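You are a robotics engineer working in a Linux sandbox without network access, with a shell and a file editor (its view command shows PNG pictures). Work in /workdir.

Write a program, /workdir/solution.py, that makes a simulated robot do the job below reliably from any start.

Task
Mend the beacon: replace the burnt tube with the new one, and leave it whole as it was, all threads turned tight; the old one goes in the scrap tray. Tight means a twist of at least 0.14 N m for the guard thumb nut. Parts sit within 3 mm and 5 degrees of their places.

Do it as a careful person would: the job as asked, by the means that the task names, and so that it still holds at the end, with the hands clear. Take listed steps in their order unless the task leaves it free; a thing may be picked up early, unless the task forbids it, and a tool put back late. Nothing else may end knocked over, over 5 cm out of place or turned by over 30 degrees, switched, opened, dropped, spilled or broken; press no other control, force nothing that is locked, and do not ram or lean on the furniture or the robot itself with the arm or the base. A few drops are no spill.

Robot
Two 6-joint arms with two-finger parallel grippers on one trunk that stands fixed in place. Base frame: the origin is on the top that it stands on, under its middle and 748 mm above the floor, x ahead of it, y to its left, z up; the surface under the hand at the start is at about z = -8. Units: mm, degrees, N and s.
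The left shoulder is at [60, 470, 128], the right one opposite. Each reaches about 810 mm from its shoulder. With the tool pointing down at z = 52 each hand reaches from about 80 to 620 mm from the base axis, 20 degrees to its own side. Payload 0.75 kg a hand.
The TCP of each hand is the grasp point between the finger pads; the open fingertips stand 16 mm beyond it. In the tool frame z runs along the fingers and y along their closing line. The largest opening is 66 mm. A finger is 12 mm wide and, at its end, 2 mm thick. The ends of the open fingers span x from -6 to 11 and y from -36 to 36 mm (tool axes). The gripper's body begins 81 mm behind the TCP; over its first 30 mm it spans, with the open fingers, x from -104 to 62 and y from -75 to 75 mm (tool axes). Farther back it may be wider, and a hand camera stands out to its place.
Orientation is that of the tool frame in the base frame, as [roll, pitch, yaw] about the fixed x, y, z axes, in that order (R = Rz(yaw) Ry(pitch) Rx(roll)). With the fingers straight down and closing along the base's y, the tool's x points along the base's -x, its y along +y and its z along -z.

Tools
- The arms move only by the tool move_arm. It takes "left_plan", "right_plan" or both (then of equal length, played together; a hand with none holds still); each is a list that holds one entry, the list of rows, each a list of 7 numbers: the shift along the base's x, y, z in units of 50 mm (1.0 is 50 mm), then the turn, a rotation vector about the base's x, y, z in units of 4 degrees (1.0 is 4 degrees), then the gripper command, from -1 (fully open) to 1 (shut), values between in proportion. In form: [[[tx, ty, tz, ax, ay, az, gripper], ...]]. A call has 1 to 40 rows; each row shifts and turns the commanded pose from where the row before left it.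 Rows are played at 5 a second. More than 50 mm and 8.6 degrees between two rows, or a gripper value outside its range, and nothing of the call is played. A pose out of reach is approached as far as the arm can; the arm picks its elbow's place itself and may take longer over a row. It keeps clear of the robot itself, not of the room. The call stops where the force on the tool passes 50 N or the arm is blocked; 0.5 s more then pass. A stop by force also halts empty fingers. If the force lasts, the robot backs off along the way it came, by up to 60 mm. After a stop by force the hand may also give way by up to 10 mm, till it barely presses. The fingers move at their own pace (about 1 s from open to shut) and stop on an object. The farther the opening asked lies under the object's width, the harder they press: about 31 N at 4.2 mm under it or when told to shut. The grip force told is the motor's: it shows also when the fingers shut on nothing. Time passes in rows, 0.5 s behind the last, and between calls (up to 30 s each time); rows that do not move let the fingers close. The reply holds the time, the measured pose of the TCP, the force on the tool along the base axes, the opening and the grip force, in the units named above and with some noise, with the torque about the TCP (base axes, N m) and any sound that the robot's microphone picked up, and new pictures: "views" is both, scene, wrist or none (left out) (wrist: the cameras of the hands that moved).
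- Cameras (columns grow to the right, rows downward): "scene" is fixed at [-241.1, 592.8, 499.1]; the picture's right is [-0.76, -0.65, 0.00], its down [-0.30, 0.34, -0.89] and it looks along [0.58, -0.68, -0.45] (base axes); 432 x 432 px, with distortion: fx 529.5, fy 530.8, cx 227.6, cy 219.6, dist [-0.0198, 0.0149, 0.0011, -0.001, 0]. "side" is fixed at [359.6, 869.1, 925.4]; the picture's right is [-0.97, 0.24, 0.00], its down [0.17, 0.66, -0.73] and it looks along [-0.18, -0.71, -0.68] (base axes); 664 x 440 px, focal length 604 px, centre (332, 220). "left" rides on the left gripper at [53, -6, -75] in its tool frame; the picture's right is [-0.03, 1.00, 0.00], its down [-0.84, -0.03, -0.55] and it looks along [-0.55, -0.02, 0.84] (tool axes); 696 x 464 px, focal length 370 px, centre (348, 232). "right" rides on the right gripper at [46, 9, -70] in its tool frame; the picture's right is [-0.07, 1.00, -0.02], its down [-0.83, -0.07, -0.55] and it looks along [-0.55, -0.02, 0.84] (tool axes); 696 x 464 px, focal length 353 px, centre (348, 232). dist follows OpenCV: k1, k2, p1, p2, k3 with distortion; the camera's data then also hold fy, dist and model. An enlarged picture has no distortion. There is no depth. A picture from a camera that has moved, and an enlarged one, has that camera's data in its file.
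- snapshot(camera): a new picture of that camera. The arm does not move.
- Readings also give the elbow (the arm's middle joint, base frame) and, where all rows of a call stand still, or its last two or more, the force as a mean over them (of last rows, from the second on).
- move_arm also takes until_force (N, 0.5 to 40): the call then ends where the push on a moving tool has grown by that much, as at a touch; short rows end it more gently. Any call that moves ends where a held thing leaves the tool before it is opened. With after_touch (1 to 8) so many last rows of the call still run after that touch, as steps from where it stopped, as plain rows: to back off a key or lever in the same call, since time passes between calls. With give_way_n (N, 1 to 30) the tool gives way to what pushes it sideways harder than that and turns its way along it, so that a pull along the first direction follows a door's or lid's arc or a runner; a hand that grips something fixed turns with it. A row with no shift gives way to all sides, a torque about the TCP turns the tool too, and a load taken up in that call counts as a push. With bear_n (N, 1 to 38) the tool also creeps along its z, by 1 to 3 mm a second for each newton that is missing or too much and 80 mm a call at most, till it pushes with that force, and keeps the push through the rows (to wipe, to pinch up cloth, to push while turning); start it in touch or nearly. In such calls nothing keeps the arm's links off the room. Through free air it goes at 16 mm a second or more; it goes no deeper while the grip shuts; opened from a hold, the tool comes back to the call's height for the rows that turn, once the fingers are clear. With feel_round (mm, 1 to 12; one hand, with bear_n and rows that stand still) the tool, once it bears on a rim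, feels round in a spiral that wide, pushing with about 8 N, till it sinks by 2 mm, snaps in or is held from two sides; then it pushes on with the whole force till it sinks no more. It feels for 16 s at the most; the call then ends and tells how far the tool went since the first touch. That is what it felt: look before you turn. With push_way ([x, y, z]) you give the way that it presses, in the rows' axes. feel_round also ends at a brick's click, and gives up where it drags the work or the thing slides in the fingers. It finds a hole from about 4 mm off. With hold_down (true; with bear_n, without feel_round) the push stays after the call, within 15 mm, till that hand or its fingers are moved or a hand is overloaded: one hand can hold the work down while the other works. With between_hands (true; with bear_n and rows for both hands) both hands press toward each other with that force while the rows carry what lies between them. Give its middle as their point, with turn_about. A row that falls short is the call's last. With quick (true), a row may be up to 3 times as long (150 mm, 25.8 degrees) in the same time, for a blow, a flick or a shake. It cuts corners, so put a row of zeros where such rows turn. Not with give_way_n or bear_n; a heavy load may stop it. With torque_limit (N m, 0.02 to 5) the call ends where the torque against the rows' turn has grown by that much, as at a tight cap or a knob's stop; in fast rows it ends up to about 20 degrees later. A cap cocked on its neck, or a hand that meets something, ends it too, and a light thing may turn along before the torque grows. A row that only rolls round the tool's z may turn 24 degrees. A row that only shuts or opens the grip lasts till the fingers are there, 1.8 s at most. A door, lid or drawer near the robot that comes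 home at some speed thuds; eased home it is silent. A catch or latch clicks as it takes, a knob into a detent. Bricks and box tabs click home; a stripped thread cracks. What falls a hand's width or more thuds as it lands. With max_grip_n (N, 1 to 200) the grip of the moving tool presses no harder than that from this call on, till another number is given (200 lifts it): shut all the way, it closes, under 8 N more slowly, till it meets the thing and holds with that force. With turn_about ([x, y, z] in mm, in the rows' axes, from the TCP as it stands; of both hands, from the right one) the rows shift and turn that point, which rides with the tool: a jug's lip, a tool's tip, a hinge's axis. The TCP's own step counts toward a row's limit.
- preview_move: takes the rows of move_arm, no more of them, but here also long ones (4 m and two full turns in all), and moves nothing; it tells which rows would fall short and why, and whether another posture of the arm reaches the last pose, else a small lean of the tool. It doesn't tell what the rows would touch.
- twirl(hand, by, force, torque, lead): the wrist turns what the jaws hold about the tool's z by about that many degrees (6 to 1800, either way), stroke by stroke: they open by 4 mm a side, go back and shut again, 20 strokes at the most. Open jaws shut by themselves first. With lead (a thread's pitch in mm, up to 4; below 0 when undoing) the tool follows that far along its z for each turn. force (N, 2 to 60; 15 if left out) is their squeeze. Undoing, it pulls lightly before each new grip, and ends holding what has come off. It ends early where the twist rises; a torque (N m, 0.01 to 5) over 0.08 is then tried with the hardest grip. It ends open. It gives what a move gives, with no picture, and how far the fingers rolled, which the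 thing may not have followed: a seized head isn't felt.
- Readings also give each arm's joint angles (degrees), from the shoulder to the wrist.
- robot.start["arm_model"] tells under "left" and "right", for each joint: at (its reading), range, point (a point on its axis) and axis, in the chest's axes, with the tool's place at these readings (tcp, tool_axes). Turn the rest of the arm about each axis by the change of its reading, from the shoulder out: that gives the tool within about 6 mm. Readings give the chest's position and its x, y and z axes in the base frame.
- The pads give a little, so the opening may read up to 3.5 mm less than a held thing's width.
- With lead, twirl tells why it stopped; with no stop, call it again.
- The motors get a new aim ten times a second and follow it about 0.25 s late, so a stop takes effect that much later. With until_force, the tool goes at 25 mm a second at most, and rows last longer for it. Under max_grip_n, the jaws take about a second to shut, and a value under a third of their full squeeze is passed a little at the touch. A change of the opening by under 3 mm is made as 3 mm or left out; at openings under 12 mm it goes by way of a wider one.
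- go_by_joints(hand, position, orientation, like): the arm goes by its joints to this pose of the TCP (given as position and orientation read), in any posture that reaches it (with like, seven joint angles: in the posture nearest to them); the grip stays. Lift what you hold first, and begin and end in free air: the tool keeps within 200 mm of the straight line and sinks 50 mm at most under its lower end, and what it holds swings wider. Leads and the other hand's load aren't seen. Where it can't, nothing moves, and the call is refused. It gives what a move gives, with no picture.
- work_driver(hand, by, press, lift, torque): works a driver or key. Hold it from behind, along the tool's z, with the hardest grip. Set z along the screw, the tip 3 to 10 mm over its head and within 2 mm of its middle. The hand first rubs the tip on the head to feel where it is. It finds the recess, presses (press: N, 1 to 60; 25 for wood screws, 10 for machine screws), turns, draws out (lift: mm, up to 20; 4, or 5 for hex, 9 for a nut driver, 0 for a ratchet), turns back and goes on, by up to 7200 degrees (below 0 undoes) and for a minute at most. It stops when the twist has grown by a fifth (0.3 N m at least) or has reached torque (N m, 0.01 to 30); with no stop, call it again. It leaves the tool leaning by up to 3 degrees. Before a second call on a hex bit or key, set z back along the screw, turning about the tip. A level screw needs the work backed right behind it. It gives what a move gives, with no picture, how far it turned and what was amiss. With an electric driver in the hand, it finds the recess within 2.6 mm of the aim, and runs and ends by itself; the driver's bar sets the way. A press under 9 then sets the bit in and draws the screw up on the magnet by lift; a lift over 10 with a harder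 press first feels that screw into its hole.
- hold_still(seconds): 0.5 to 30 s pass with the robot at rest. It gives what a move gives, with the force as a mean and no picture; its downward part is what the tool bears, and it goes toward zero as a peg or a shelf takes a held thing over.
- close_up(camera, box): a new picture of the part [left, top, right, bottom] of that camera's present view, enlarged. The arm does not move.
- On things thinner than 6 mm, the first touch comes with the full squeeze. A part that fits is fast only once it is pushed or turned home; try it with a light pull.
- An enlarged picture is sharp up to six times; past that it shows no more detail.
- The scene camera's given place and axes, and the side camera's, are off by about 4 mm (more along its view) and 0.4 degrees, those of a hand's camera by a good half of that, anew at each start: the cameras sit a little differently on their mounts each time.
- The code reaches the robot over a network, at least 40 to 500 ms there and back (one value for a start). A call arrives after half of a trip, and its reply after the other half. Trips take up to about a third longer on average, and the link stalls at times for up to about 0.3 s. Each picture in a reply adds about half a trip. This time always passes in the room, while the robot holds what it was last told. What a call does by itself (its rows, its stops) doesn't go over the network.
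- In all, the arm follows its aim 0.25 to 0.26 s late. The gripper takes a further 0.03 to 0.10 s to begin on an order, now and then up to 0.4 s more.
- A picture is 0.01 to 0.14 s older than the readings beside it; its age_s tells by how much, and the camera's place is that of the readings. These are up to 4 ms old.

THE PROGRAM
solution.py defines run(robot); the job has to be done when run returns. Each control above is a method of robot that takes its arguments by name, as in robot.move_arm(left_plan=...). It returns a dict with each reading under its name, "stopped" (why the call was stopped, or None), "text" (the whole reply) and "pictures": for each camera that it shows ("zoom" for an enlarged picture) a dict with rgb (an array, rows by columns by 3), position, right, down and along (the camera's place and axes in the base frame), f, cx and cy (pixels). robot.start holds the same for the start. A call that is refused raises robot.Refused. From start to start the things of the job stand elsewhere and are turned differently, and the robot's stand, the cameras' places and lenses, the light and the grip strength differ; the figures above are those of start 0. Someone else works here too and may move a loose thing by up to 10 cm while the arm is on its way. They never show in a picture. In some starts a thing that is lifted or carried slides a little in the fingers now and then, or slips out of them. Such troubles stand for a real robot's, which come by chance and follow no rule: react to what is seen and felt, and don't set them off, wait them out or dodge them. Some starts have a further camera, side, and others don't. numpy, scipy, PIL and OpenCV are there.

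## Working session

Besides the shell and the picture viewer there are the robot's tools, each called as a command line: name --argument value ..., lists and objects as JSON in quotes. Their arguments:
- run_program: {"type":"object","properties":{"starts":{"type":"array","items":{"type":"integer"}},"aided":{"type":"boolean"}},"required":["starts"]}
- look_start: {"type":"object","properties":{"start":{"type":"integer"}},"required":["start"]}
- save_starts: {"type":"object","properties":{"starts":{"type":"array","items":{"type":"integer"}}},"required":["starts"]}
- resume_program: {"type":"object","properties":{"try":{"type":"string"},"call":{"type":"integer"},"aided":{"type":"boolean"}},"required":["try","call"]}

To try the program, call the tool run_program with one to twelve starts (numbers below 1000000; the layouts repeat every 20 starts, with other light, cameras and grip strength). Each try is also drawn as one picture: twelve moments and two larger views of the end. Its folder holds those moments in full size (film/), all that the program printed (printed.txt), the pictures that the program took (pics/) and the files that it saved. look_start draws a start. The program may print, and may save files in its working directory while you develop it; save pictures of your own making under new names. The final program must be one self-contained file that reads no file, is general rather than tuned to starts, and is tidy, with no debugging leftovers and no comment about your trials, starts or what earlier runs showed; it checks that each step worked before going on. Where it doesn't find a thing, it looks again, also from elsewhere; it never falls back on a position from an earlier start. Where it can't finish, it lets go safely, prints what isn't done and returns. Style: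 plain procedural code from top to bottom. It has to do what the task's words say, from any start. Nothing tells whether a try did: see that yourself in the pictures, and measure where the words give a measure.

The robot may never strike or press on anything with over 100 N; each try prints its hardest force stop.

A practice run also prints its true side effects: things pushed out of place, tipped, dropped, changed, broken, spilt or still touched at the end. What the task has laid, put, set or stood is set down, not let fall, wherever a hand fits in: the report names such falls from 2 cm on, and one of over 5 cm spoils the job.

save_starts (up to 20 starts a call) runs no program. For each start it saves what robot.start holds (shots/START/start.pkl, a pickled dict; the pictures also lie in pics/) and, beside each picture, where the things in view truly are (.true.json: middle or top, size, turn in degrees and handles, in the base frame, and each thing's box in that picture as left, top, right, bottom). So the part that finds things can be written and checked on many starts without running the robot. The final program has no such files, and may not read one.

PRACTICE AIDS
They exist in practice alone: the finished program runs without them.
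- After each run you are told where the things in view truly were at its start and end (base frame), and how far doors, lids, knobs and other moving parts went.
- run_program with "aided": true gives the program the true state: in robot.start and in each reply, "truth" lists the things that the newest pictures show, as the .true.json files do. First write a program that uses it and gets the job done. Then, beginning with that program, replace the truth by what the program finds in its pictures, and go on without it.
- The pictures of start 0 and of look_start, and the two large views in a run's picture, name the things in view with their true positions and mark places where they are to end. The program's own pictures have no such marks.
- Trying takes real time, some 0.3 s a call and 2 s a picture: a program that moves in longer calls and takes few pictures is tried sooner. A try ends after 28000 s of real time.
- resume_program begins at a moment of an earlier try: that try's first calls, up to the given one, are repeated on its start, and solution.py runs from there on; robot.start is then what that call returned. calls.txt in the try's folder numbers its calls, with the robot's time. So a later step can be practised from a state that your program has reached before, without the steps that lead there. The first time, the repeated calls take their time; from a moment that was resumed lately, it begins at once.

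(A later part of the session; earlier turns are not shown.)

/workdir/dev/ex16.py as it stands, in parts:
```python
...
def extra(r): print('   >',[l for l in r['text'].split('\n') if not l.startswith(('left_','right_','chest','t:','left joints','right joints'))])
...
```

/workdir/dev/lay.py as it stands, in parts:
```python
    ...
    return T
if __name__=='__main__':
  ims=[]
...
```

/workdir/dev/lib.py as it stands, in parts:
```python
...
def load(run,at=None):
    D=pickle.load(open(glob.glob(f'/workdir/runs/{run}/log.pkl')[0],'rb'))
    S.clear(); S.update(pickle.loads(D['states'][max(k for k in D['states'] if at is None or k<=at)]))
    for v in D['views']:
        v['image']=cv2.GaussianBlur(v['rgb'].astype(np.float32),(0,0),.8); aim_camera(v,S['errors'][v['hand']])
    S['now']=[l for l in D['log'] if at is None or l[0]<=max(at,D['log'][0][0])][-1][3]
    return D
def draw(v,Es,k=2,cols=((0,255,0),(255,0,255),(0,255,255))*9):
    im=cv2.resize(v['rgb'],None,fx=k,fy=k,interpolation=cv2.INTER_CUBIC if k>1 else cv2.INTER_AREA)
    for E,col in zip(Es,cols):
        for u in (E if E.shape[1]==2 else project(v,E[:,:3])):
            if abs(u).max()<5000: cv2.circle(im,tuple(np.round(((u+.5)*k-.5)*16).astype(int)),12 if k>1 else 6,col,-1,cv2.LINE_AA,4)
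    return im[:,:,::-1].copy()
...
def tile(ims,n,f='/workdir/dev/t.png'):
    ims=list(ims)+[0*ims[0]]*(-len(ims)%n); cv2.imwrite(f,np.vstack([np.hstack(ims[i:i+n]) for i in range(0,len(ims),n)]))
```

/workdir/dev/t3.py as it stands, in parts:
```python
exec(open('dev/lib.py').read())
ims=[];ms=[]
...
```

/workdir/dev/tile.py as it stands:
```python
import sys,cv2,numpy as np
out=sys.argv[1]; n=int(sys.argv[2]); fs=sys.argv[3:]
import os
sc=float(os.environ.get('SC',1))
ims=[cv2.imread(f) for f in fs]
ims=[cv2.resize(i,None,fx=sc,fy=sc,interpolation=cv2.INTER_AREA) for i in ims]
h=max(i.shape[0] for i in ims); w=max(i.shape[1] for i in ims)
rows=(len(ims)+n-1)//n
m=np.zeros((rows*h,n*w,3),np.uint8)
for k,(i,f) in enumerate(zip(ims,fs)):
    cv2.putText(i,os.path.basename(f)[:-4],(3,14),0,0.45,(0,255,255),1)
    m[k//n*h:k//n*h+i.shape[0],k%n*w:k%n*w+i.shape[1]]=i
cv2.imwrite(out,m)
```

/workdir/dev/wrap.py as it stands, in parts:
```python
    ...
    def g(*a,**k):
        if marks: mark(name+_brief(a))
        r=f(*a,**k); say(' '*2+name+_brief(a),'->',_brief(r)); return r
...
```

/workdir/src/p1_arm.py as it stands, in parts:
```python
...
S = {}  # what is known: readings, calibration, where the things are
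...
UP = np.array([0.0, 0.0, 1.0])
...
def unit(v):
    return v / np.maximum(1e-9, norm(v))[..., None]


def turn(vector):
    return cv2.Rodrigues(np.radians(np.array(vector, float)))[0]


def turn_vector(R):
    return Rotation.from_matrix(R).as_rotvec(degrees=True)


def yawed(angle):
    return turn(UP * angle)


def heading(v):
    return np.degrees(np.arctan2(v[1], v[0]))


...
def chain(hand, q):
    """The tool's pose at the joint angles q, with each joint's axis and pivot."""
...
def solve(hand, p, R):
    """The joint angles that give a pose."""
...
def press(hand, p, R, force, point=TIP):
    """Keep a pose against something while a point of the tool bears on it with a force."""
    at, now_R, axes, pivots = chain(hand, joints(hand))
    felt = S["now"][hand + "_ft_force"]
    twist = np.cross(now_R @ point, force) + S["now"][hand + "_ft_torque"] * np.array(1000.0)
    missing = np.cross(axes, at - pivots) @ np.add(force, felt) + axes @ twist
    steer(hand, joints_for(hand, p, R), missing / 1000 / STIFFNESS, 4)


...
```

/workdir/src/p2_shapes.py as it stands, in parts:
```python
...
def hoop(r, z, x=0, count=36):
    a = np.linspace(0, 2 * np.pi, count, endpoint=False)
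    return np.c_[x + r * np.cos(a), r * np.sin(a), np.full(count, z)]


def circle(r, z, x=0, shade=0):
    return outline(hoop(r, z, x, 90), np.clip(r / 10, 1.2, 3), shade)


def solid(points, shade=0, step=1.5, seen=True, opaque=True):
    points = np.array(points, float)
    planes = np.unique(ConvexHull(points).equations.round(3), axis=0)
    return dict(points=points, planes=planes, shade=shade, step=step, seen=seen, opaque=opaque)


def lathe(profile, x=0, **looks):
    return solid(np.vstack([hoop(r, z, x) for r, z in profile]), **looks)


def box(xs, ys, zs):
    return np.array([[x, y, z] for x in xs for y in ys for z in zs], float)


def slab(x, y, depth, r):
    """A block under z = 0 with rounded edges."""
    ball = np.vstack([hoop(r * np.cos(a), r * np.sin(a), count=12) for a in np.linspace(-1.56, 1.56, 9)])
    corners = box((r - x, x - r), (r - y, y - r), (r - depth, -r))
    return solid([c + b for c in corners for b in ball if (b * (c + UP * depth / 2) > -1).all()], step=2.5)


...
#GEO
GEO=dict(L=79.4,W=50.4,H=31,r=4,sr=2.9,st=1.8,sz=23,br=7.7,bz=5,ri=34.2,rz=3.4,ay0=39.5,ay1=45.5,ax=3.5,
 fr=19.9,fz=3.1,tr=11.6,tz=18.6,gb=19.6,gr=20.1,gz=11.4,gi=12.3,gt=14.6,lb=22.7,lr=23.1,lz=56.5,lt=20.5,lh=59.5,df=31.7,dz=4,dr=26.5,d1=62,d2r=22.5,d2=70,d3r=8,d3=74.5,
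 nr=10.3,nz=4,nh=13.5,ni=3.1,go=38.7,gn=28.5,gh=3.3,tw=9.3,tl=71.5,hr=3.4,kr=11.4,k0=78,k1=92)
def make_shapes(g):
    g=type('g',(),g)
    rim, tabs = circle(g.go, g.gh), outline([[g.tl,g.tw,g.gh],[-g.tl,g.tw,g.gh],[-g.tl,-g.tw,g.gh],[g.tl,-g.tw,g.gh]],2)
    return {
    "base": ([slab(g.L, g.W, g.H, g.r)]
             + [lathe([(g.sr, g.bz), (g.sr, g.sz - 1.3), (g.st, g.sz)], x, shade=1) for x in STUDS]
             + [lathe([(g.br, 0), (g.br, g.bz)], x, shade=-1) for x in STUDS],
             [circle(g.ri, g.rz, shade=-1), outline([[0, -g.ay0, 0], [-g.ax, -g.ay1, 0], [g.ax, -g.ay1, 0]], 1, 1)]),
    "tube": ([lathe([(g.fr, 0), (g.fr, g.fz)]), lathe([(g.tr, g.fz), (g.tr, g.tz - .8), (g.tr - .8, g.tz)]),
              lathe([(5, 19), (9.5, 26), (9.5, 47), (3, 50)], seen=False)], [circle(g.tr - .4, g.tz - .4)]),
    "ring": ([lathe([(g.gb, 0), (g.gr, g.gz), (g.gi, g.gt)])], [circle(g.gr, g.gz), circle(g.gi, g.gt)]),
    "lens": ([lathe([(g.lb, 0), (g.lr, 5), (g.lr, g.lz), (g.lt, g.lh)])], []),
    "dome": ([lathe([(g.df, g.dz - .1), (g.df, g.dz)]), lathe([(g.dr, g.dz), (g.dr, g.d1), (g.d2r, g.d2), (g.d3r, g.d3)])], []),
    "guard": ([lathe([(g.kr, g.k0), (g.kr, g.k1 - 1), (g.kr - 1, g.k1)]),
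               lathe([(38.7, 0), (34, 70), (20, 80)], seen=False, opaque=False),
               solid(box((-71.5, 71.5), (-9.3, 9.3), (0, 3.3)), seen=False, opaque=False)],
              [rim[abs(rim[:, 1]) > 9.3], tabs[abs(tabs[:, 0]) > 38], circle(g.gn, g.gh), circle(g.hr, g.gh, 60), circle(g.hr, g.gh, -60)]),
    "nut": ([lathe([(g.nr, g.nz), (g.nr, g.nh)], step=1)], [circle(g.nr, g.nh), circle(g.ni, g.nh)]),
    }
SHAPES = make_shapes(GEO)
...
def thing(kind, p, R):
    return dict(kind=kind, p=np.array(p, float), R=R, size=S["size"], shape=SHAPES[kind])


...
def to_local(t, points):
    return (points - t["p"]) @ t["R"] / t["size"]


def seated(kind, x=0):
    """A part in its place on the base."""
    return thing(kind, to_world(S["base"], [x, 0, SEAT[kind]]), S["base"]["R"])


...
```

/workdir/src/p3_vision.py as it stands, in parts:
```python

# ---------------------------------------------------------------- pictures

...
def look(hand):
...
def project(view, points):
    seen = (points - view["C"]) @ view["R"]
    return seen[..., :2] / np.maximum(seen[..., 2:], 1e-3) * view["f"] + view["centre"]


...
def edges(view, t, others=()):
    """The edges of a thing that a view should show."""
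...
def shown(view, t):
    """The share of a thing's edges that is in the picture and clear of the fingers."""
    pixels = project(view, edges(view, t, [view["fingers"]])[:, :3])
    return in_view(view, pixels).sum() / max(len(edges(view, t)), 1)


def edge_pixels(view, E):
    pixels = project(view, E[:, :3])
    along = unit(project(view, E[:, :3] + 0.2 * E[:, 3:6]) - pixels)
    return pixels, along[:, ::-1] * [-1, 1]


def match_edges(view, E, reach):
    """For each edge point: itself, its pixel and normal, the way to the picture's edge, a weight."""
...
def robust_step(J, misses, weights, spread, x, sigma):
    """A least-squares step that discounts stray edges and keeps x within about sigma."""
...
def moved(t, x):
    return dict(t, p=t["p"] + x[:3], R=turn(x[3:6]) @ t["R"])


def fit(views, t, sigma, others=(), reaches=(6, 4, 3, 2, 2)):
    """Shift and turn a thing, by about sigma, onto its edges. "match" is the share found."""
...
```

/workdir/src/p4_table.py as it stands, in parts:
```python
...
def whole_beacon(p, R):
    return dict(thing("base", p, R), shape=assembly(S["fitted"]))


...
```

```bash
cd /workdir; cat > dev/t4.py <<'E'
exec(open('dev/lib.py').read())
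ims=[]
for s,ids in ((2,(12,14,16)),(14,(13,15,19))):
    D=load(f'017_start{s}'); b=S['base']
    for v in D['views']:
        if shown(v,b)>.4:
            t=fit([v],b,[3,3,3,1,1,1]); print(s,v['id'],v['hand'],'cam-frame',v['R'].T@(t['p']-b['p']),turn_vector(t['R']@b['R'].T),round(t['match'],2),solve(v['hand'],*v['read']).round())
    for i in ids:
        v=D['views'][i]; u=(project(v,b['p']+UP*25)*2.4).astype(int); im=np.pad(draw(v,[edges(v,b,[v['fingers']])],2.4),((400,400),(400,400),(0,0))); ims.append(im[u[1]+100:u[1]+700,u[0]:u[0]+800])
tile(ims,2)
E
python dev/t4.py
```

```text
2 1 left cam-frame [ 0.74 -0.65  0.77] [-0.06  0.02  0.01] 0.78 [-63.  26.  39. -10. 119. -67.]
2 2 left cam-frame [-0.28 -0.03  1.76] [-0.37 -0.32 -0.05] 0.76 [-86.  19.  50.   0. 111. -86.]
2 3 left cam-frame [ 0.06 -0.88  1.27] [-0.41 -0.42 -0.06] 0.78 [-70.   6.  67. -22. 113. -79.]
2 4 left cam-frame [0.19 0.18 0.91] [-0.05 -0.16  0.05] 0.77 [-46.   4.  69. -13. 118. -51.]
2 7 right cam-frame [-0.47 -0.66 -0.88] [-0.06  1.08  0.24] 0.46 [ 63.  26.  39.  10. 119.  67.]
2 8 right cam-frame [ 1.31 -0.6   1.26] [0.72 0.21 0.38] 0.68 [ 86.  19.  50.   0. 112.  86.]
2 9 right cam-frame [-0.62 -4.21 -2.15] [ 0.89 -0.66  0.09] 0.66 [ 71.   5.  67.  22. 113.  79.]
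2 12 left cam-frame [-0.37 -0.55  0.36] [-0.05 -0.23 -0.23] 0.68 [-119.   -1.  106.   29.   85. -150.]
2 13 left cam-frame [ 0.04  0.09 -0.51] [-0.48 -0.4   0.22] 0.74 [-39. -15. 108. -30.  86. -66.]
2 14 left cam-frame [ 0.2  -0.07  0.4 ] [-0.06 -0.06 -0.22] 0.73 [-100.  -16.  108.   14.   86.  -52.]
2 15 left cam-frame [-0.    0.15 -0.03] [-0.22  0.06  0.  ] 0.68 [-42. -16. 109. -17.  86.  56.]
2 16 left cam-frame [-0.62 -0.02  0.  ] [ 0.03 -0.15 -0.28] 0.74 [-104.  -12.  107.   29.   86.   68.]
2 17 left cam-frame [ 0.44 -0.01  0.06] [-0.17 -0.31  0.23] 0.65 [-24.   0. 103. -32.  84. 153.]
2 18 right cam-frame [-1.99  2.65 -3.14] [1.37 0.6  0.28] 0.48 [  75.   27.   76.    7.   38. -112.]
2 19 right cam-frame [-1.7   0.08  2.42] [-0.46 -0.19  0.54] 0.39 [ 66.  52.  29.  19.  84. -92.]
2 20 right cam-frame [ 0.43 -1.09  4.17] [0.99 0.58 0.84] 0.62 [ 96.  47.  37. -24.  80.  64.]
2 21 right cam-frame [-0.3  -1.22  3.57] [ 0.68  0.39 -0.38] 0.72 [70. 33. 62. 31. 56. 78.]
14 0 left cam-frame [ 0.03  0.11 -0.64] [-0.97  0.39 -0.02] 0.71 [-43.  24.  43.  -8. 120. -46.]
14 1 left cam-frame [ 0.08 -0.13  0.38] [-0.22 -0.18  0.06] 0.64 [-63.  25.  41. -10. 118. -67.]
14 2 left cam-frame [0.72 0.92 1.27] [ 0.41 -0.89 -0.2 ] 0.68 [-86.  18.  51.   0. 112. -85.]
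14 3 left cam-frame [-0.02  0.49  0.16] [-0.3  -0.42 -0.41] 0.7 [-70.   5.  68. -22. 112. -79.]
14 4 left cam-frame [-0.04  0.12  0.34] [-0.31  0.13 -0.12] 0.63 [-47.   4.  67. -13. 118. -52.]
14 5 left cam-frame [-1.72 -1.2   1.33] [0.14 0.68 0.21] 0.66 [-18.  -0.  71.  -1. 109. -18.]
14 12 left cam-frame [ 0.04  0.34 -0.87] [ 0.1   0.14 -0.34] 0.6 [ -83.   -7.  108.   26.   67. -145.]
14 13 left cam-frame [-0.09 -0.49 -0.46] [ 0.08 -0.35  0.04] 0.66 [ -56.   16.   74.   -3.   91. -110.]
14 14 left cam-frame [-0.27  0.11 -0.67] [-0.3   0.01  0.18] 0.61 [-10.   4. 102. -48.  85. -55.]
14 15 left cam-frame [-0.08 -0.02 -0.16] [ 0.27  0.18 -0.17] 0.59 [-64. -18. 113.  19.  65.  53.]
14 16 left cam-frame [-0.17 -0.01  0.02] [-0.17  0.1   0.2 ] 0.65 [-42.  17.  72.  -5.  93. 105.]
14 17 left cam-frame [ 0.14 -0.18  0.35] [-0.12 -0.05  0.34] 0.58 [-17.  -6. 108. -34.  66. 139.]
14 18 right cam-frame [-0.1   0.15 -0.59] [-0.01  0.13  0.03] 0.62 [  64.   30.   73.    8.   34. -111.]
14 19 right cam-frame [ 0.02  0.39 -1.68] [-0.44  0.04  0.43] 0.55 [ 55.  56.  22.  20.  82. -89.]
14 20 right cam-frame [-0.    1.67 -3.33] [ 0.22  0.22 -0.68] 0.6 [ 85.  65.   4. -21.  92.  85.]
14 21 right cam-frame [-0.04 -1.1  -2.69] [ 0.59 -0.03  0.41] 0.55 [ 76.  31.  73. -10.  32. 113.]
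```

View /workdir/dev/t.png

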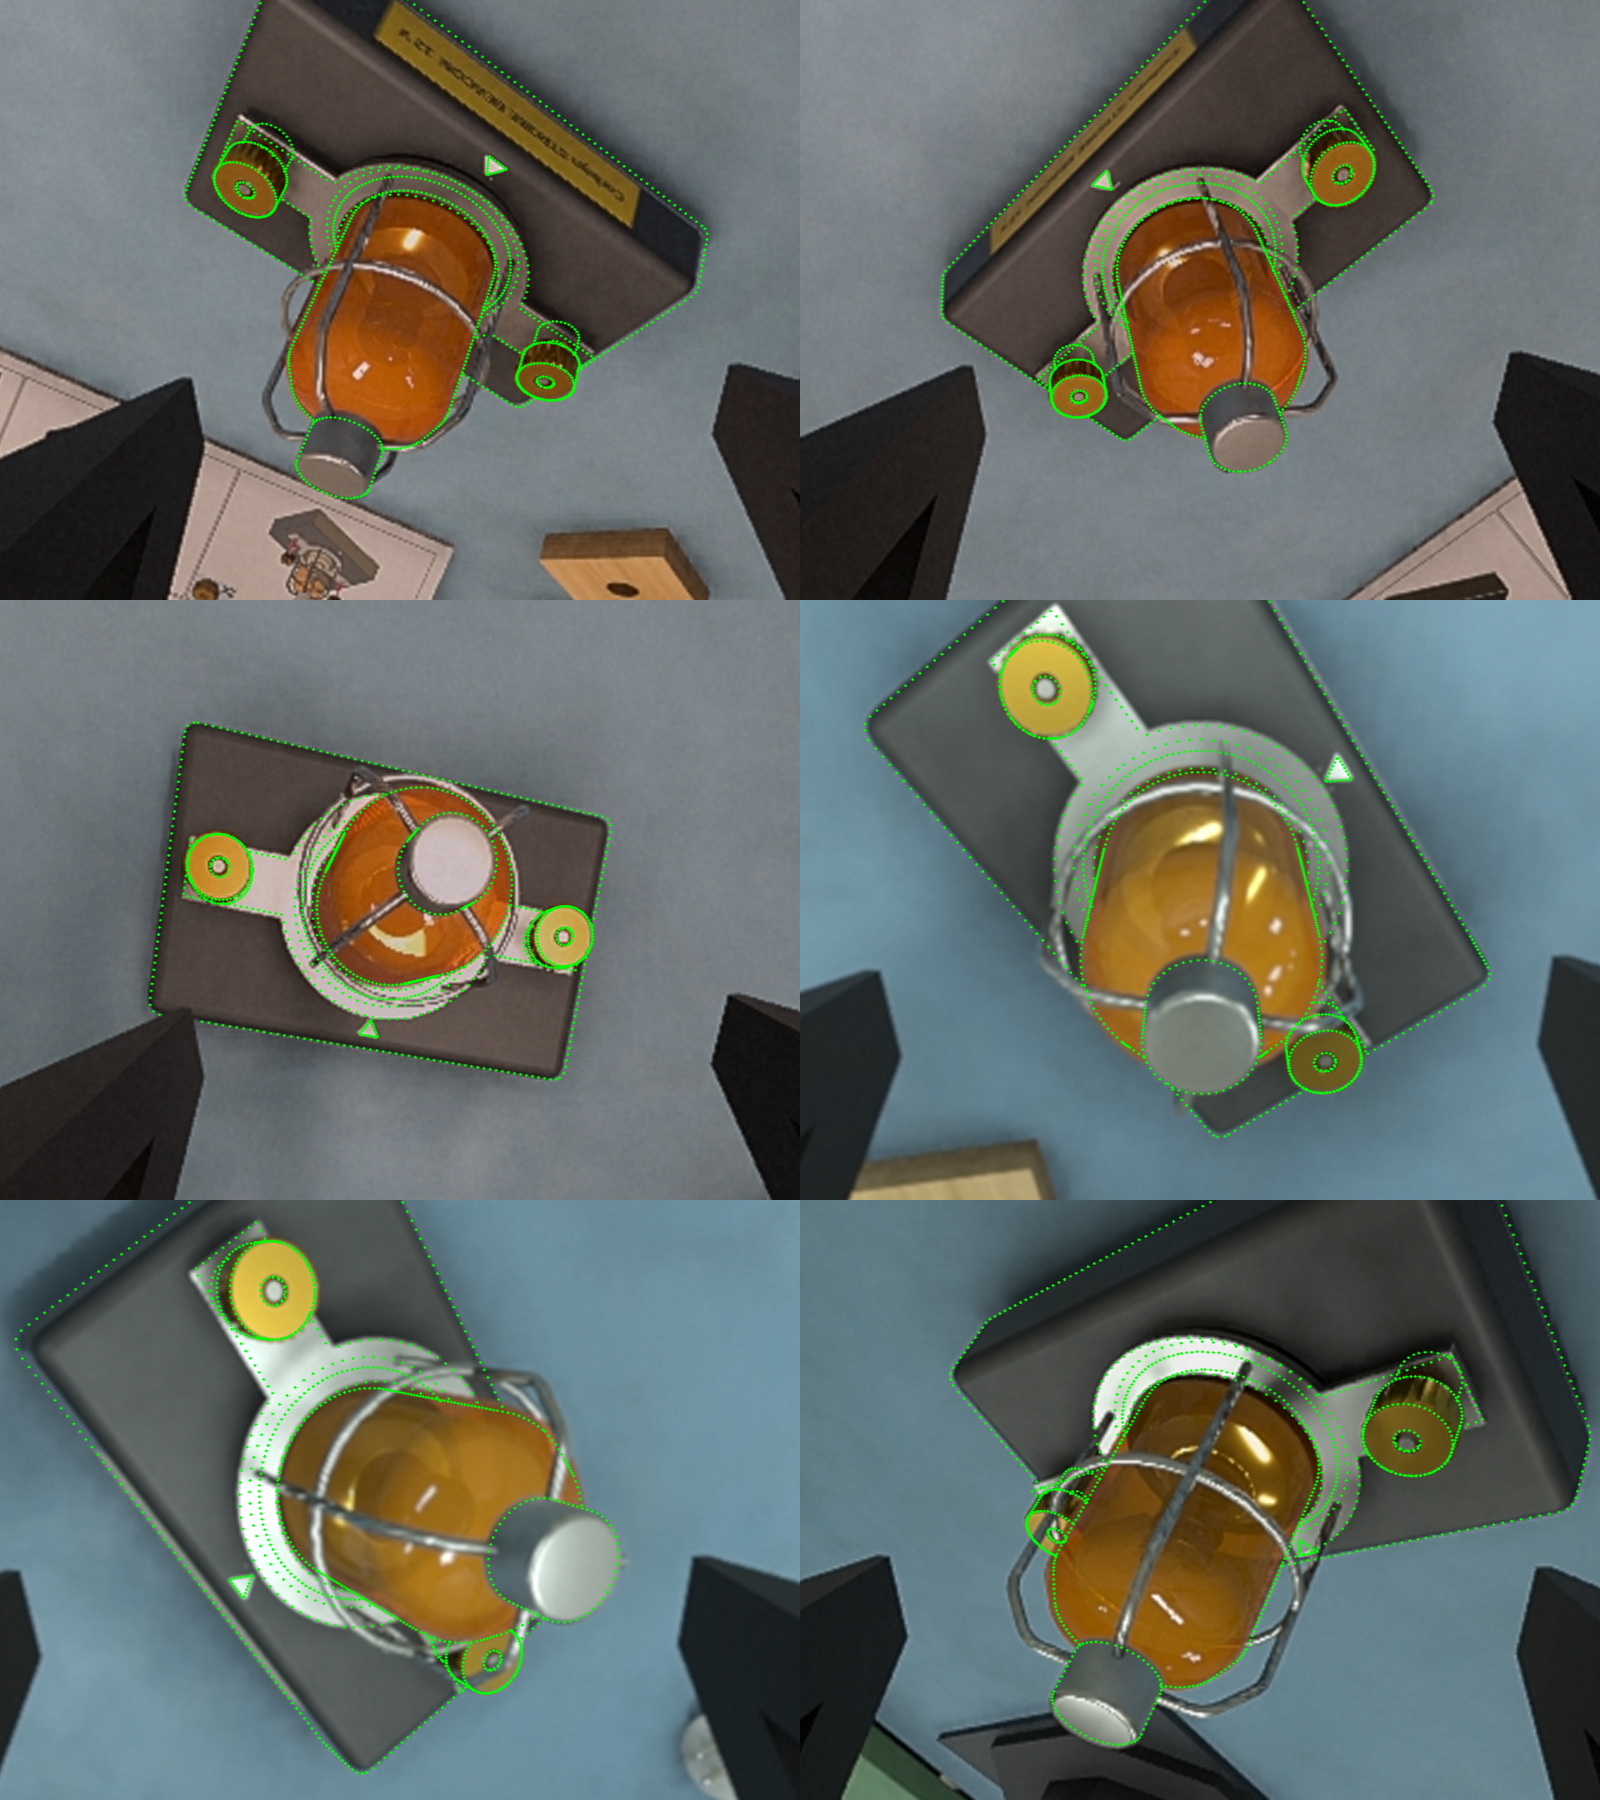

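```bash
cd /workdir; SC=0.9 python dev/tile.py dev/t.png 4 runs/014_start16/pics/*zoom.png
```

```text
(no output)
```

View /workdir/dev/t.png

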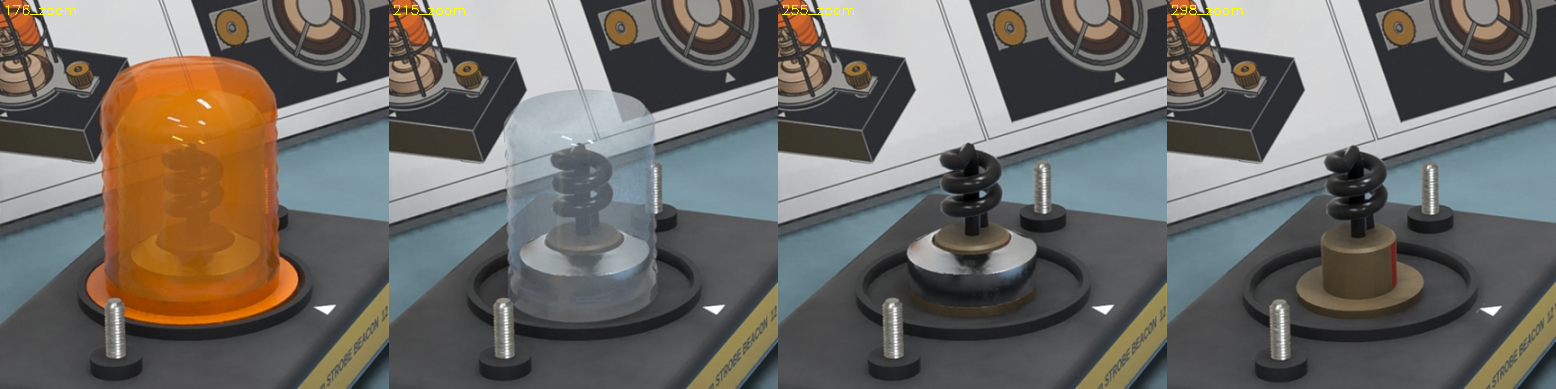

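```bash
cd /workdir; python - <<'E'
s=open('src/p2_shapes.py').read()
a=s.index('def slab'); b=s.index('STUDS =')
s=s[:a]+'''def slab(x, y, r, profile):
    """A block with round corners, given by how far its side steps in at each height."""
    corners = box((r - x, x - r), (r - y, y - r), (0,))
    return solid([c + point for c in corners for inset, z in profile
                  for point in hoop(r - inset, z, count=16) if (point * c > -1).all()], step=2.5)


'''+s[b:]
s=s.replace("slab(g.L, g.W, g.H, g.r)","slab(g.L, g.W, g.r, [(g.rt, 0), (.3*g.rt, -.3*g.rt), (0, -g.rt), (g.ib, 3-g.H), (g.ib+.9, .9-g.H)])").replace("H=31,r=4,","H=31,r=4.5,rt=3.5,ib=.3,")
s=s.replace('''lathe([(38.7, 0), (34, 70), (20, 80)], seen=False, opaque=False),
               solid(box((-71.5, 71.5), (-9.3, 9.3), (0, 3.3)), seen=False, opaque=False)]''','''lathe([(35, 3), (35, 70), (20, 80)], seen=False, opaque=False), lathe([(g.go, 0), (g.go, g.gh)], seen=False),
               solid(box((-g.tl, g.tl), (-g.tw, g.tw), (0, g.gh)), seen=False)]''').replace("circle(g.hr, g.gh, -60)]","circle(g.hr, g.gh, -60), circle(g.kr-.4, g.k1-.4)]")
s=s.replace("lathe([(g.nr, g.nz), (g.nr, g.nh)], step=1)]","lathe([(g.nr, g.nz), (g.nr, g.nh)], step=1)]").replace("nz=4","nz=1")
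open('src/p2_shapes.py','w').write(s)
E
cat > dev/geo.py <<'E'
exec(open('dev/lib.py').read())
from scipy.spatial import cKDTree
import re
def refine(scenes,keys,iters=4,sig=1.0):
    """scenes: list of (views, things); things[0] anchors per-view camera correction"""
    global SHAPES
    x=np.zeros(len(keys)); G0=dict(GEO)
    for it in range(iters):
        G={**G0,**{k:G0[k]+d for k,d in zip(keys,x)}}; SHAPES=make_shapes(G); alt=[make_shapes({**G,k:G[k]+.1}) for k in keys]
        flat=lambda sh: np.concatenate([s['points'].ravel() for s in sh[0]]+[c.ravel() for c in sh[1]])
        dep={kind:[j for j,a in enumerate(alt) if not np.array_equal(flat(a[kind]),flat(SHAPES[kind]))] for kind in SHAPES}
        A=np.zeros((len(x),len(x))); bb=np.zeros(len(x)); res={}
        for views,things,freecam in scenes:
            for t in things: t['shape']=SHAPES[t['kind']]
            nu=6*len(views)+6*len(things); Js=[];Ds=[];Ws=[]
            for iv,v in enumerate(views):
                for k,t in enumerate(things):
                    oth=[o for o in things if o is not t]+[v['fingers']]
                    P,u,n,d,w=match_edges(v,edges(v,t,oth),(5,4,3,2.5,2,2,2,2)[it])
                    if len(P)<5: continue
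                    Q=(P-v['C'])@v['R']; g=(np.c_[n,-(n*Q[:,:2]).sum(1)/Q[:,2]]*v['f']/Q[:,2:])@v['R'].T
                    J=np.zeros((len(P),len(x)+nu)); J[:,len(x)+6*iv:][:,:6]=np.c_[g,np.radians(np.cross(P-things[0]['p'],g))]; J[:,len(x)+6*len(views)+6*k:][:,:6]=np.c_[g,np.radians(np.cross(P-t['p'],g))]
                    for j in dep[t['kind']]:
                        u2,n2=edge_pixels(v,edges(v,dict(t,shape=alt[j][t['kind']]))); dist,i=cKDTree(np.c_[u2,n2*8]).query(np.c_[u,n*8])
                        J[:,j]=np.clip(((u2[i]-u)*(n+n2[i])/2).sum(1)/.1,-5,5)*(dist<5)
                    Js.append(J);Ds.append(d);Ws.append(w); res.setdefault(t['kind'],[]).append(np.mean((abs(d)<.7)*w))
            J,d,w=np.vstack(Js),np.concatenate(Ds),np.concatenate(Ws)
            sg=np.r_[np.tile([2,2,2,1,1,1] if freecam else [.15,.15,.15,.05,.05,.05],len(views)),np.ravel([t['sig'] for t in things])]
            y=robust_step(J[:,len(x):],d,w,1.,np.zeros(nu),sg); d=d-J[:,len(x):]@y
            for iv,v in enumerate(views):
                z=y[6*iv:][:6]; Rm=turn(z[3:]).T; c=things[0]['p']; v['C']=c+Rm@(v['C']-c-z[:3]); v['R']=Rm@v['R']; v['fingers']=dict(v['fingers'],p=c+Rm@(v['fingers']['p']-c-z[:3]),R=Rm@v['fingers']['R'])
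            for k,t in enumerate(things): t.update(moved(t,y[6*len(views)+6*k:][:6]))
            sp=(2.5,2,1.5,1,1,.8,.8,.8)[it]; k=.3*w/(sp+d*d/sp)**2; M=J.T@(J*k[:,None]); r=J.T@(k*d); m=len(x); M[m:,m:]+=np.diag(1/sg**2); Mi=np.linalg.inv(M[m:,m:])
            A+=M[:m,:m]-M[:m,m:]@Mi@M[m:,:m]; bb+=r[:m]-M[:m,m:]@Mi@r[m:]
        A+=np.eye(len(x))/sig**2; x+=np.linalg.solve(A,bb-x/sig**2)
        print(it,{k:round(float(np.mean(a)),2) for k,a in res.items()})
    print(' '.join('%s %.2f>%.2f(%.2f)'%(k,G0[k],G0[k]+d,e) for k,d,e in zip(keys,x,np.sqrt(np.diag(np.linalg.inv(A))))))
    return {**G0,**{k:round(float(G0[k]+d),2) for k,d in zip(keys,x)}}
def store(G):
    s=open('src/p2_shapes.py').read(); a=s.index('GEO=dict('); b=s.index('def make_shapes')
    open('src/p2_shapes.py','w').write(s[:a]+'GEO=dict('+','.join(f'{k}={v}' for k,v in G.items())+')\n'+s[b:])
SIG=dict(base=[.001]*6,dome=[1,1,.001,.01,.01,.001],guard=[.3,.3,.001,.01,.01,.2],nut=[.1,.1,.2,.01,.01,.001],lens=[1,1,.001,.01,.01,.001],ring=[.5,.5,.001,.01,.01,.001],tube=[.2,.2,.001,.01,.01,.001])
def scene(views,parts):
    ts=[thing('base',S['base']['p'],S['base']['R'])]+[seated(*p) for p in parts]
    return views,[dict(t,sig=SIG[t['kind']]) for t in ts],True
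def old(run):
    S['errors']={'left':np.r_[0,-0.21,0.18,-0.82,1.74,0.17,0,0,0,1.3,1.4,1.5,0,0,0]}; V=[]; global call
    for l in pickle.load(open(f'runs/{run}/log.pkl','rb')):
        if 'left' in l[3] and 'rgb' in l[3]['left']:
            S['now']=l[2]; call=lambda *a,**k:{'pictures':l[3]}; v=look('left'); v['rgb']=l[3]['left']['rgb']; V.append(v)
    return V
if __name__=='__main__':
    sc=[]
    for s in (1,2,14,17):
        D=load(f'017_start{s}'); vs=D['views'][12:18] if S['main']=='left' else D['views'][16:22]; sc.append(scene(vs,S['fitted']))
    V=old('014_start16'); S['size']=.975; S['base']=thing('base',[210.4,115.2,30.3],yawed(-47))
    sc+=[scene([V[i] for i in(0,1,2)],[('dome',0)]),scene([V[i] for i in(7,8,9)],[('lens',0)]),scene([V[i] for i in(14,15,16)],[('tube',0),('ring',0)]),scene([V[i] for i in(20,21)],[('tube',0)])]
    G=refine(sc,[k for k in GEO if k not in 'fz d3r d3 d2 lz gb lb hr'.split()],6); store(G)
E
time python dev/geo.py
```

```text
0 {'base': 0.57, 'dome': 0.32, 'guard': 0.44, 'nut': 0.59, 'lens': 0.67, 'ring': 0.21, 'tube': 0.18}
1 {'base': 0.8, 'dome': 0.5, 'guard': 0.64, 'nut': 0.72, 'lens': 0.89, 'tube': 0.37, 'ring': 0.92}
2 {'base': 0.85, 'dome': 0.69, 'guard': 0.69, 'nut': 0.76, 'lens': 0.91, 'tube': 0.47, 'ring': 0.96}
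3 {'base': 0.87, 'dome': 0.73, 'guard': 0.73, 'nut': 0.77, 'lens': 0.91, 'tube': 0.5, 'ring': 0.97}
4 {'base': 0.87, 'dome': 0.74, 'guard': 0.77, 'nut': 0.78, 'lens': 0.91, 'ring': 0.98, 'tube': 0.7}
5 {'base': 0.87, 'dome': 0.74, 'guard': 0.78, 'nut': 0.79, 'lens': 0.9, 'ring': 0.98, 'tube': 0.71}
L 79.40>79.68(0.07) W 50.40>50.58(0.06) H 31.00>29.16(0.21) r 4.50>5.82(0.18) rt 3.50>4.75(0.19) ib 0.30>0.07(0.08) sr 2.90>2.88(0.03) st 1.80>1.89(0.44) sz 23.00>21.70(0.21) br 7.70>7.69(0.04) bz 5.00>4.92(0.17) ri 34.20>34.41(0.04) rz 3.40>3.84(0.18) ay0 39.50>39.57(0.17) ay1 45.50>45.93(0.09) ax 3.50>4.62(0.16) fr 19.90>19.84(0.13) tr 11.60>11.84(0.10) tz 18.60>19.01(0.24) gr 20.10>20.13(0.06) gz 11.40>11.35(0.31) gi 12.30>12.26(0.14) gt 14.60>15.00(0.68) lr 23.10>23.15(0.05) lt 20.50>20.57(0.47) lh 59.50>60.15(0.53) df 31.70>32.89(0.08) dz 4.00>4.73(0.52) dr 26.50>27.14(0.03) d1 62.00>62.56(0.14) d2r 22.50>23.19(0.08) nr 10.30>10.36(0.02) nz 1.00>2.48(0.17) nh 13.50>13.30(0.11) ni 3.10>3.22(0.04) go 38.70>38.95(0.04) gn 28.50>28.32(0.05) gh 3.30>2.39(0.11) tw 9.30>10.72(0.04) tl 71.50>71.66(0.09) kr 11.40>11.35(0.02) k0 78.00>76.43(0.09) k1 92.00>92.41(0.09)
real	0m15.147s
user	0m20.042s
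sys	0m0.194s
```

```bash
cd /workdir; cat > dev/kin2.py <<'E'
exec(open('dev/lib.py').read())
from scipy.optimize import least_squares
data=[]
for s in (1,2,14,17):
    D=load(f'017_start{s}'); b=whole_beacon(S['base']['p'],S['base']['R']); obs=[]
    for v in D['views']:
        if shown(v,b)>.6:
            t=fit([v],b,[9,9,9,3,3,3]); t=fit([v],t,[9,9,9,3,3,3])
            if t['match']<.6: continue
            P,u,n,d,w=match_edges(v,edges(v,t,[v['fingers']]),2); l=[l for l in D['log'] if l[0]==v['n']][0][3]; h=v['hand']
            q=solve(h,*v['read']); at,R,ax,pv=chain(h,q)
            tau=np.cross(ax,at-pv)@l[h+'_ft_force']/1000+ax@l[h+'_ft_torque']
            obs.append((v,q,to_local(t,P)[::8],u[::8],n[::8],np.sign(l['lead'][h]),tau))
    data.append((s,b,obs,dict(S['errors'])))
def grav(h,q):
    at,R,ax,pv=chain(h,q); ms=[(1,(pv[1]+pv[2]*2)/3,.8),(2,(pv[2]+pv[3])/2,.75),(5,pv[3]+R@[-8,0,85],.75)]
    return np.array([sum(m*9.8*np.cross(ax[j],c-pv[j])[2]*-1e-3 for k,c,m in ms if j<=k) for j in range(6)])
def run(name,extra):
  out=[]
  for s,b,obs,E in data:
    arm=np.r_[[1.5,1.5,1.5,3,3,3,.5,.5,.5,.3,.3,1.,.2,.2,.2],np.full(22,1e-6)]
    for k,v in extra.items(): arm[k]=v
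    sg=np.r_[arm,arm,99,99,99,99,.05]; N=len(arm); x0=np.zeros(len(sg)); x0[9:12]=E['left'][9:12]; x0[N+9:N+12]=E['right'][9:12]; x0[2*N:]=[*b['p'],heading(b['R'][:,0]),b['size']]
    act=sg>1e-5; G=[grav(o[0]['hand'],o[1]) for o in obs]
    def full(y): x=x0.copy(); x[act]+=y*sg[act]; return x
    def res(y):
        x=full(y); r=[y]
        for (v,q,P,u,n,sgn,tau),g in zip(obs,G):
            e=x[:N] if v['hand']=='left' else x[N:2*N]
            p,R,ax,pv=chain(v['hand'],q+e[:6]+e[15:21]*g+e[21:27]*sgn+e[27:33]*np.tanh(g/.03)); p=p+e[6:9]+unit(pv[2]-pv[1])*e[33]+unit(pv[3]-pv[2])*e[34]+R[:,2]*e[35]
            w=dict(v,C=p+R@(v['mount'][0]+e[9:12]),R=R@turn(e[12:15])@v['mount'][1],f=v['f']*(1+e[36]/100))
            r.append(((project(w,x[2*N:2*N+3]+P@yawed(x[-2]).T*x[-1])-u)*n).sum(1)/.6)
        return np.concatenate(r)
    o=least_squares(res,np.zeros(act.sum())); x=full(o.x); ks=[k for k in extra]
    print(name,s,'rms %.2f'%(o.fun[act.sum():].std()*.6),x[2*N:],'L',x[ks],'R',x[N:][ks])
run('plain',{})
run('sag',{16:.3,17:.3,18:.5,19:.5})
run('lash',{k:.3 for k in range(21,27)})
run('glash',{30:.3,31:.3,32:.3})
run('links',{33:2,34:2,35:2})
run('focal',{36:1})
run('shift',{6:5,7:5,8:5})
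run('all',{16:.3,17:.3,18:.5,19:.5,21:.3,26:.3,30:.3,31:.3,32:.3,36:1})
E
time python dev/kin2.py
```

```text
plain 1 rms 0.42 [230.78 -28.38  33.63 -58.93   0.97] L [] R []
plain 2 rms 0.48 [155.34 208.51  31.06 -95.26   0.96] L [] R []
plain 14 rms 0.35 [294.77 182.79  29.71 -96.78   1.03] L [] R []
plain 17 rms 0.40 [250.3  -44.28  30.04 -84.16   1.  ] L [] R []
sag 1 rms 0.38 [231.14 -28.31  30.29 -58.85   0.97] L [-0.01 -0.47  0.72  0.9 ] R [ 0.01 -0.08  0.49  0.95]
sag 2 rms 0.33 [155.87 208.83  29.59 -95.05   0.96] L [ 0.09  0.41  0.99 -0.6 ] R [-0.02  0.01  1.27 -0.29]
sag 14 rms 0.33 [294.53 182.23  29.05 -96.84   1.03] L [0.01 0.12 0.34 0.14] R [ 0.03  0.15  0.73 -0.34]
sag 17 rms 0.35 [250.1  -44.51  28.15 -84.07   1.  ] L [ 0.01 -0.32  0.4   0.63] R [-0.03  0.23  0.7   0.24]
lash 1 rms 0.36 [231.24 -29.74  32.45 -58.94   0.96] L [-0.16 -0.1  -0.05  0.1  -0.01 -0.29] R [ 0.06  0.09  0.06 -0.03 -0.05  0.04]
lash 2 rms 0.41 [155.33 208.04  30.04 -95.28   0.96] L [ 0.05 -0.02  0.02 -0.02 -0.02  0.15] R [ 0.07  0.02  0.01 -0.29  0.02  0.  ]
lash 14 rms 0.30 [294.19 182.68  29.35 -96.79   1.03] L [ 0.03  0.    0.   -0.02  0.02  0.1 ] R [ 0.05 -0.02 -0.03  0.07 -0.03  0.07]
lash 17 rms 0.37 [250.47 -44.57  29.06 -84.25   1.  ] L [-0.01  0.06  0.21  0.03  0.29  0.2 ] R [-0.03  0.07  0.   -0.    0.01 -0.05]
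glash 1 rms 0.33 [229.71 -28.13  33.19 -58.5    0.97] L [-0.17  0.02 -0.14] R [0.02 0.1  0.03]
glash 2 rms 0.38 [155.44 209.28  30.05 -95.17   0.97] L [ 0.09 -0.04  0.25] R [ 0.25 -0.24 -0.09]
glash 14 rms 0.32 [294.76 182.69  29.57 -96.8    1.03] L [ 0.01 -0.    0.29] R [ 0.33  0.03 -0.25]
glash 17 rms 0.37 [249.75 -44.64  29.92 -84.19   1.  ] L [-0.02 -0.05  0.31] R [ 0.03 -0.04  0.04]
links 1 rms 0.41 [232.   -28.41  33.44 -58.96   0.97] L [ 1.61  1.77 -1.32] R [2.09 1.17 0.53]
links 2 rms 0.43 [155.9  212.03  32.2  -94.89   0.95] L [-5.25 -5.34 -3.3 ] R [ 2.49  1.57 -3.49]
links 14 rms 0.34 [296.81 180.25  29.94 -96.9    1.04] L [3.56 3.09 0.86] R [ 0.68 -0.32 -2.35]
links 17 rms 0.38 [250.84 -45.03  29.75 -84.19   1.  ] L [1.06 0.2  0.58] R [-0.36  0.76 -1.07]
focal 1 rms 0.41 [230.99 -28.42  33.54 -58.93   0.97] L [0.31] R [0.63]
focal 2 rms 0.47 [155.45 208.36  30.63 -95.28   0.96] L [-0.94] R [-0.17]
focal 14 rms 0.35 [294.86 182.86  29.76 -96.76   1.03] L [0.13] R [0.51]
focal 17 rms 0.38 [250.78 -44.34  29.88 -84.17   1.  ] L [0.8] R [0.81]
shift 1 rms 0.42 [231.13 -28.72  33.9  -59.09   0.97] L [ 1.15 -2.68 -0.96] R [-1.15  2.68  0.95]
shift 2 rms 0.48 [155.77 210.38  27.24 -95.24   0.97] L [ 0.32  3.16 -4.62] R [-0.33 -3.17  4.62]
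shift 14 rms 0.35 [294.67 183.69  29.13 -96.57   1.03] L [-1.19 -1.06 -1.74] R [1.19 1.05 1.74]
shift 17 rms 0.40 [250.29 -44.27  30.38 -84.19   1.  ] L [ 0.33 -0.48 -1.58] R [-0.32  0.48  1.58]
all 1 rms 0.29 [230.74 -28.42  31.2  -58.54   0.97] L [-0.02  0.19  0.32  0.73 -0.07 -0.15 -0.14 -0.08  0.08  0.19] R [ 0.    0.34  0.54 -0.07 -0.    0.03 -0.01  0.12  0.12  0.83]
all 2 rms 0.24 [156.13 208.25  30.59 -95.02   0.96] L [ 0.   -0.21  0.93 -2.55  0.06 -0.05 -0.    0.28  0.01  0.04] R [ 0.01 -0.09  0.38  0.04  0.02  0.04  0.09 -0.4  -0.01 -2.26]
all 14 rms 0.26 [294.71 183.34  28.73 -96.78   1.02] L [ 0.04  0.12  0.45  0.69  0.05  0.13 -0.   -0.03  0.28  0.66] R [ 0.01  0.13 -0.11 -0.37  0.02 -0.06  0.35  0.03 -0.21  1.27]
all 17 rms 0.32 [251.16 -44.53  27.01 -84.18   1.  ] L [ 0.01 -0.27  0.57  0.98 -0.01 -0.17  0.03 -0.16  0.66  0.81] R [-0.01  0.34  1.02  0.61 -0.02 -0.05 -0.04 -0.03  0.1   0.97]
real	0m25.972s
user	0m40.657s
sys	0m0.194s
```

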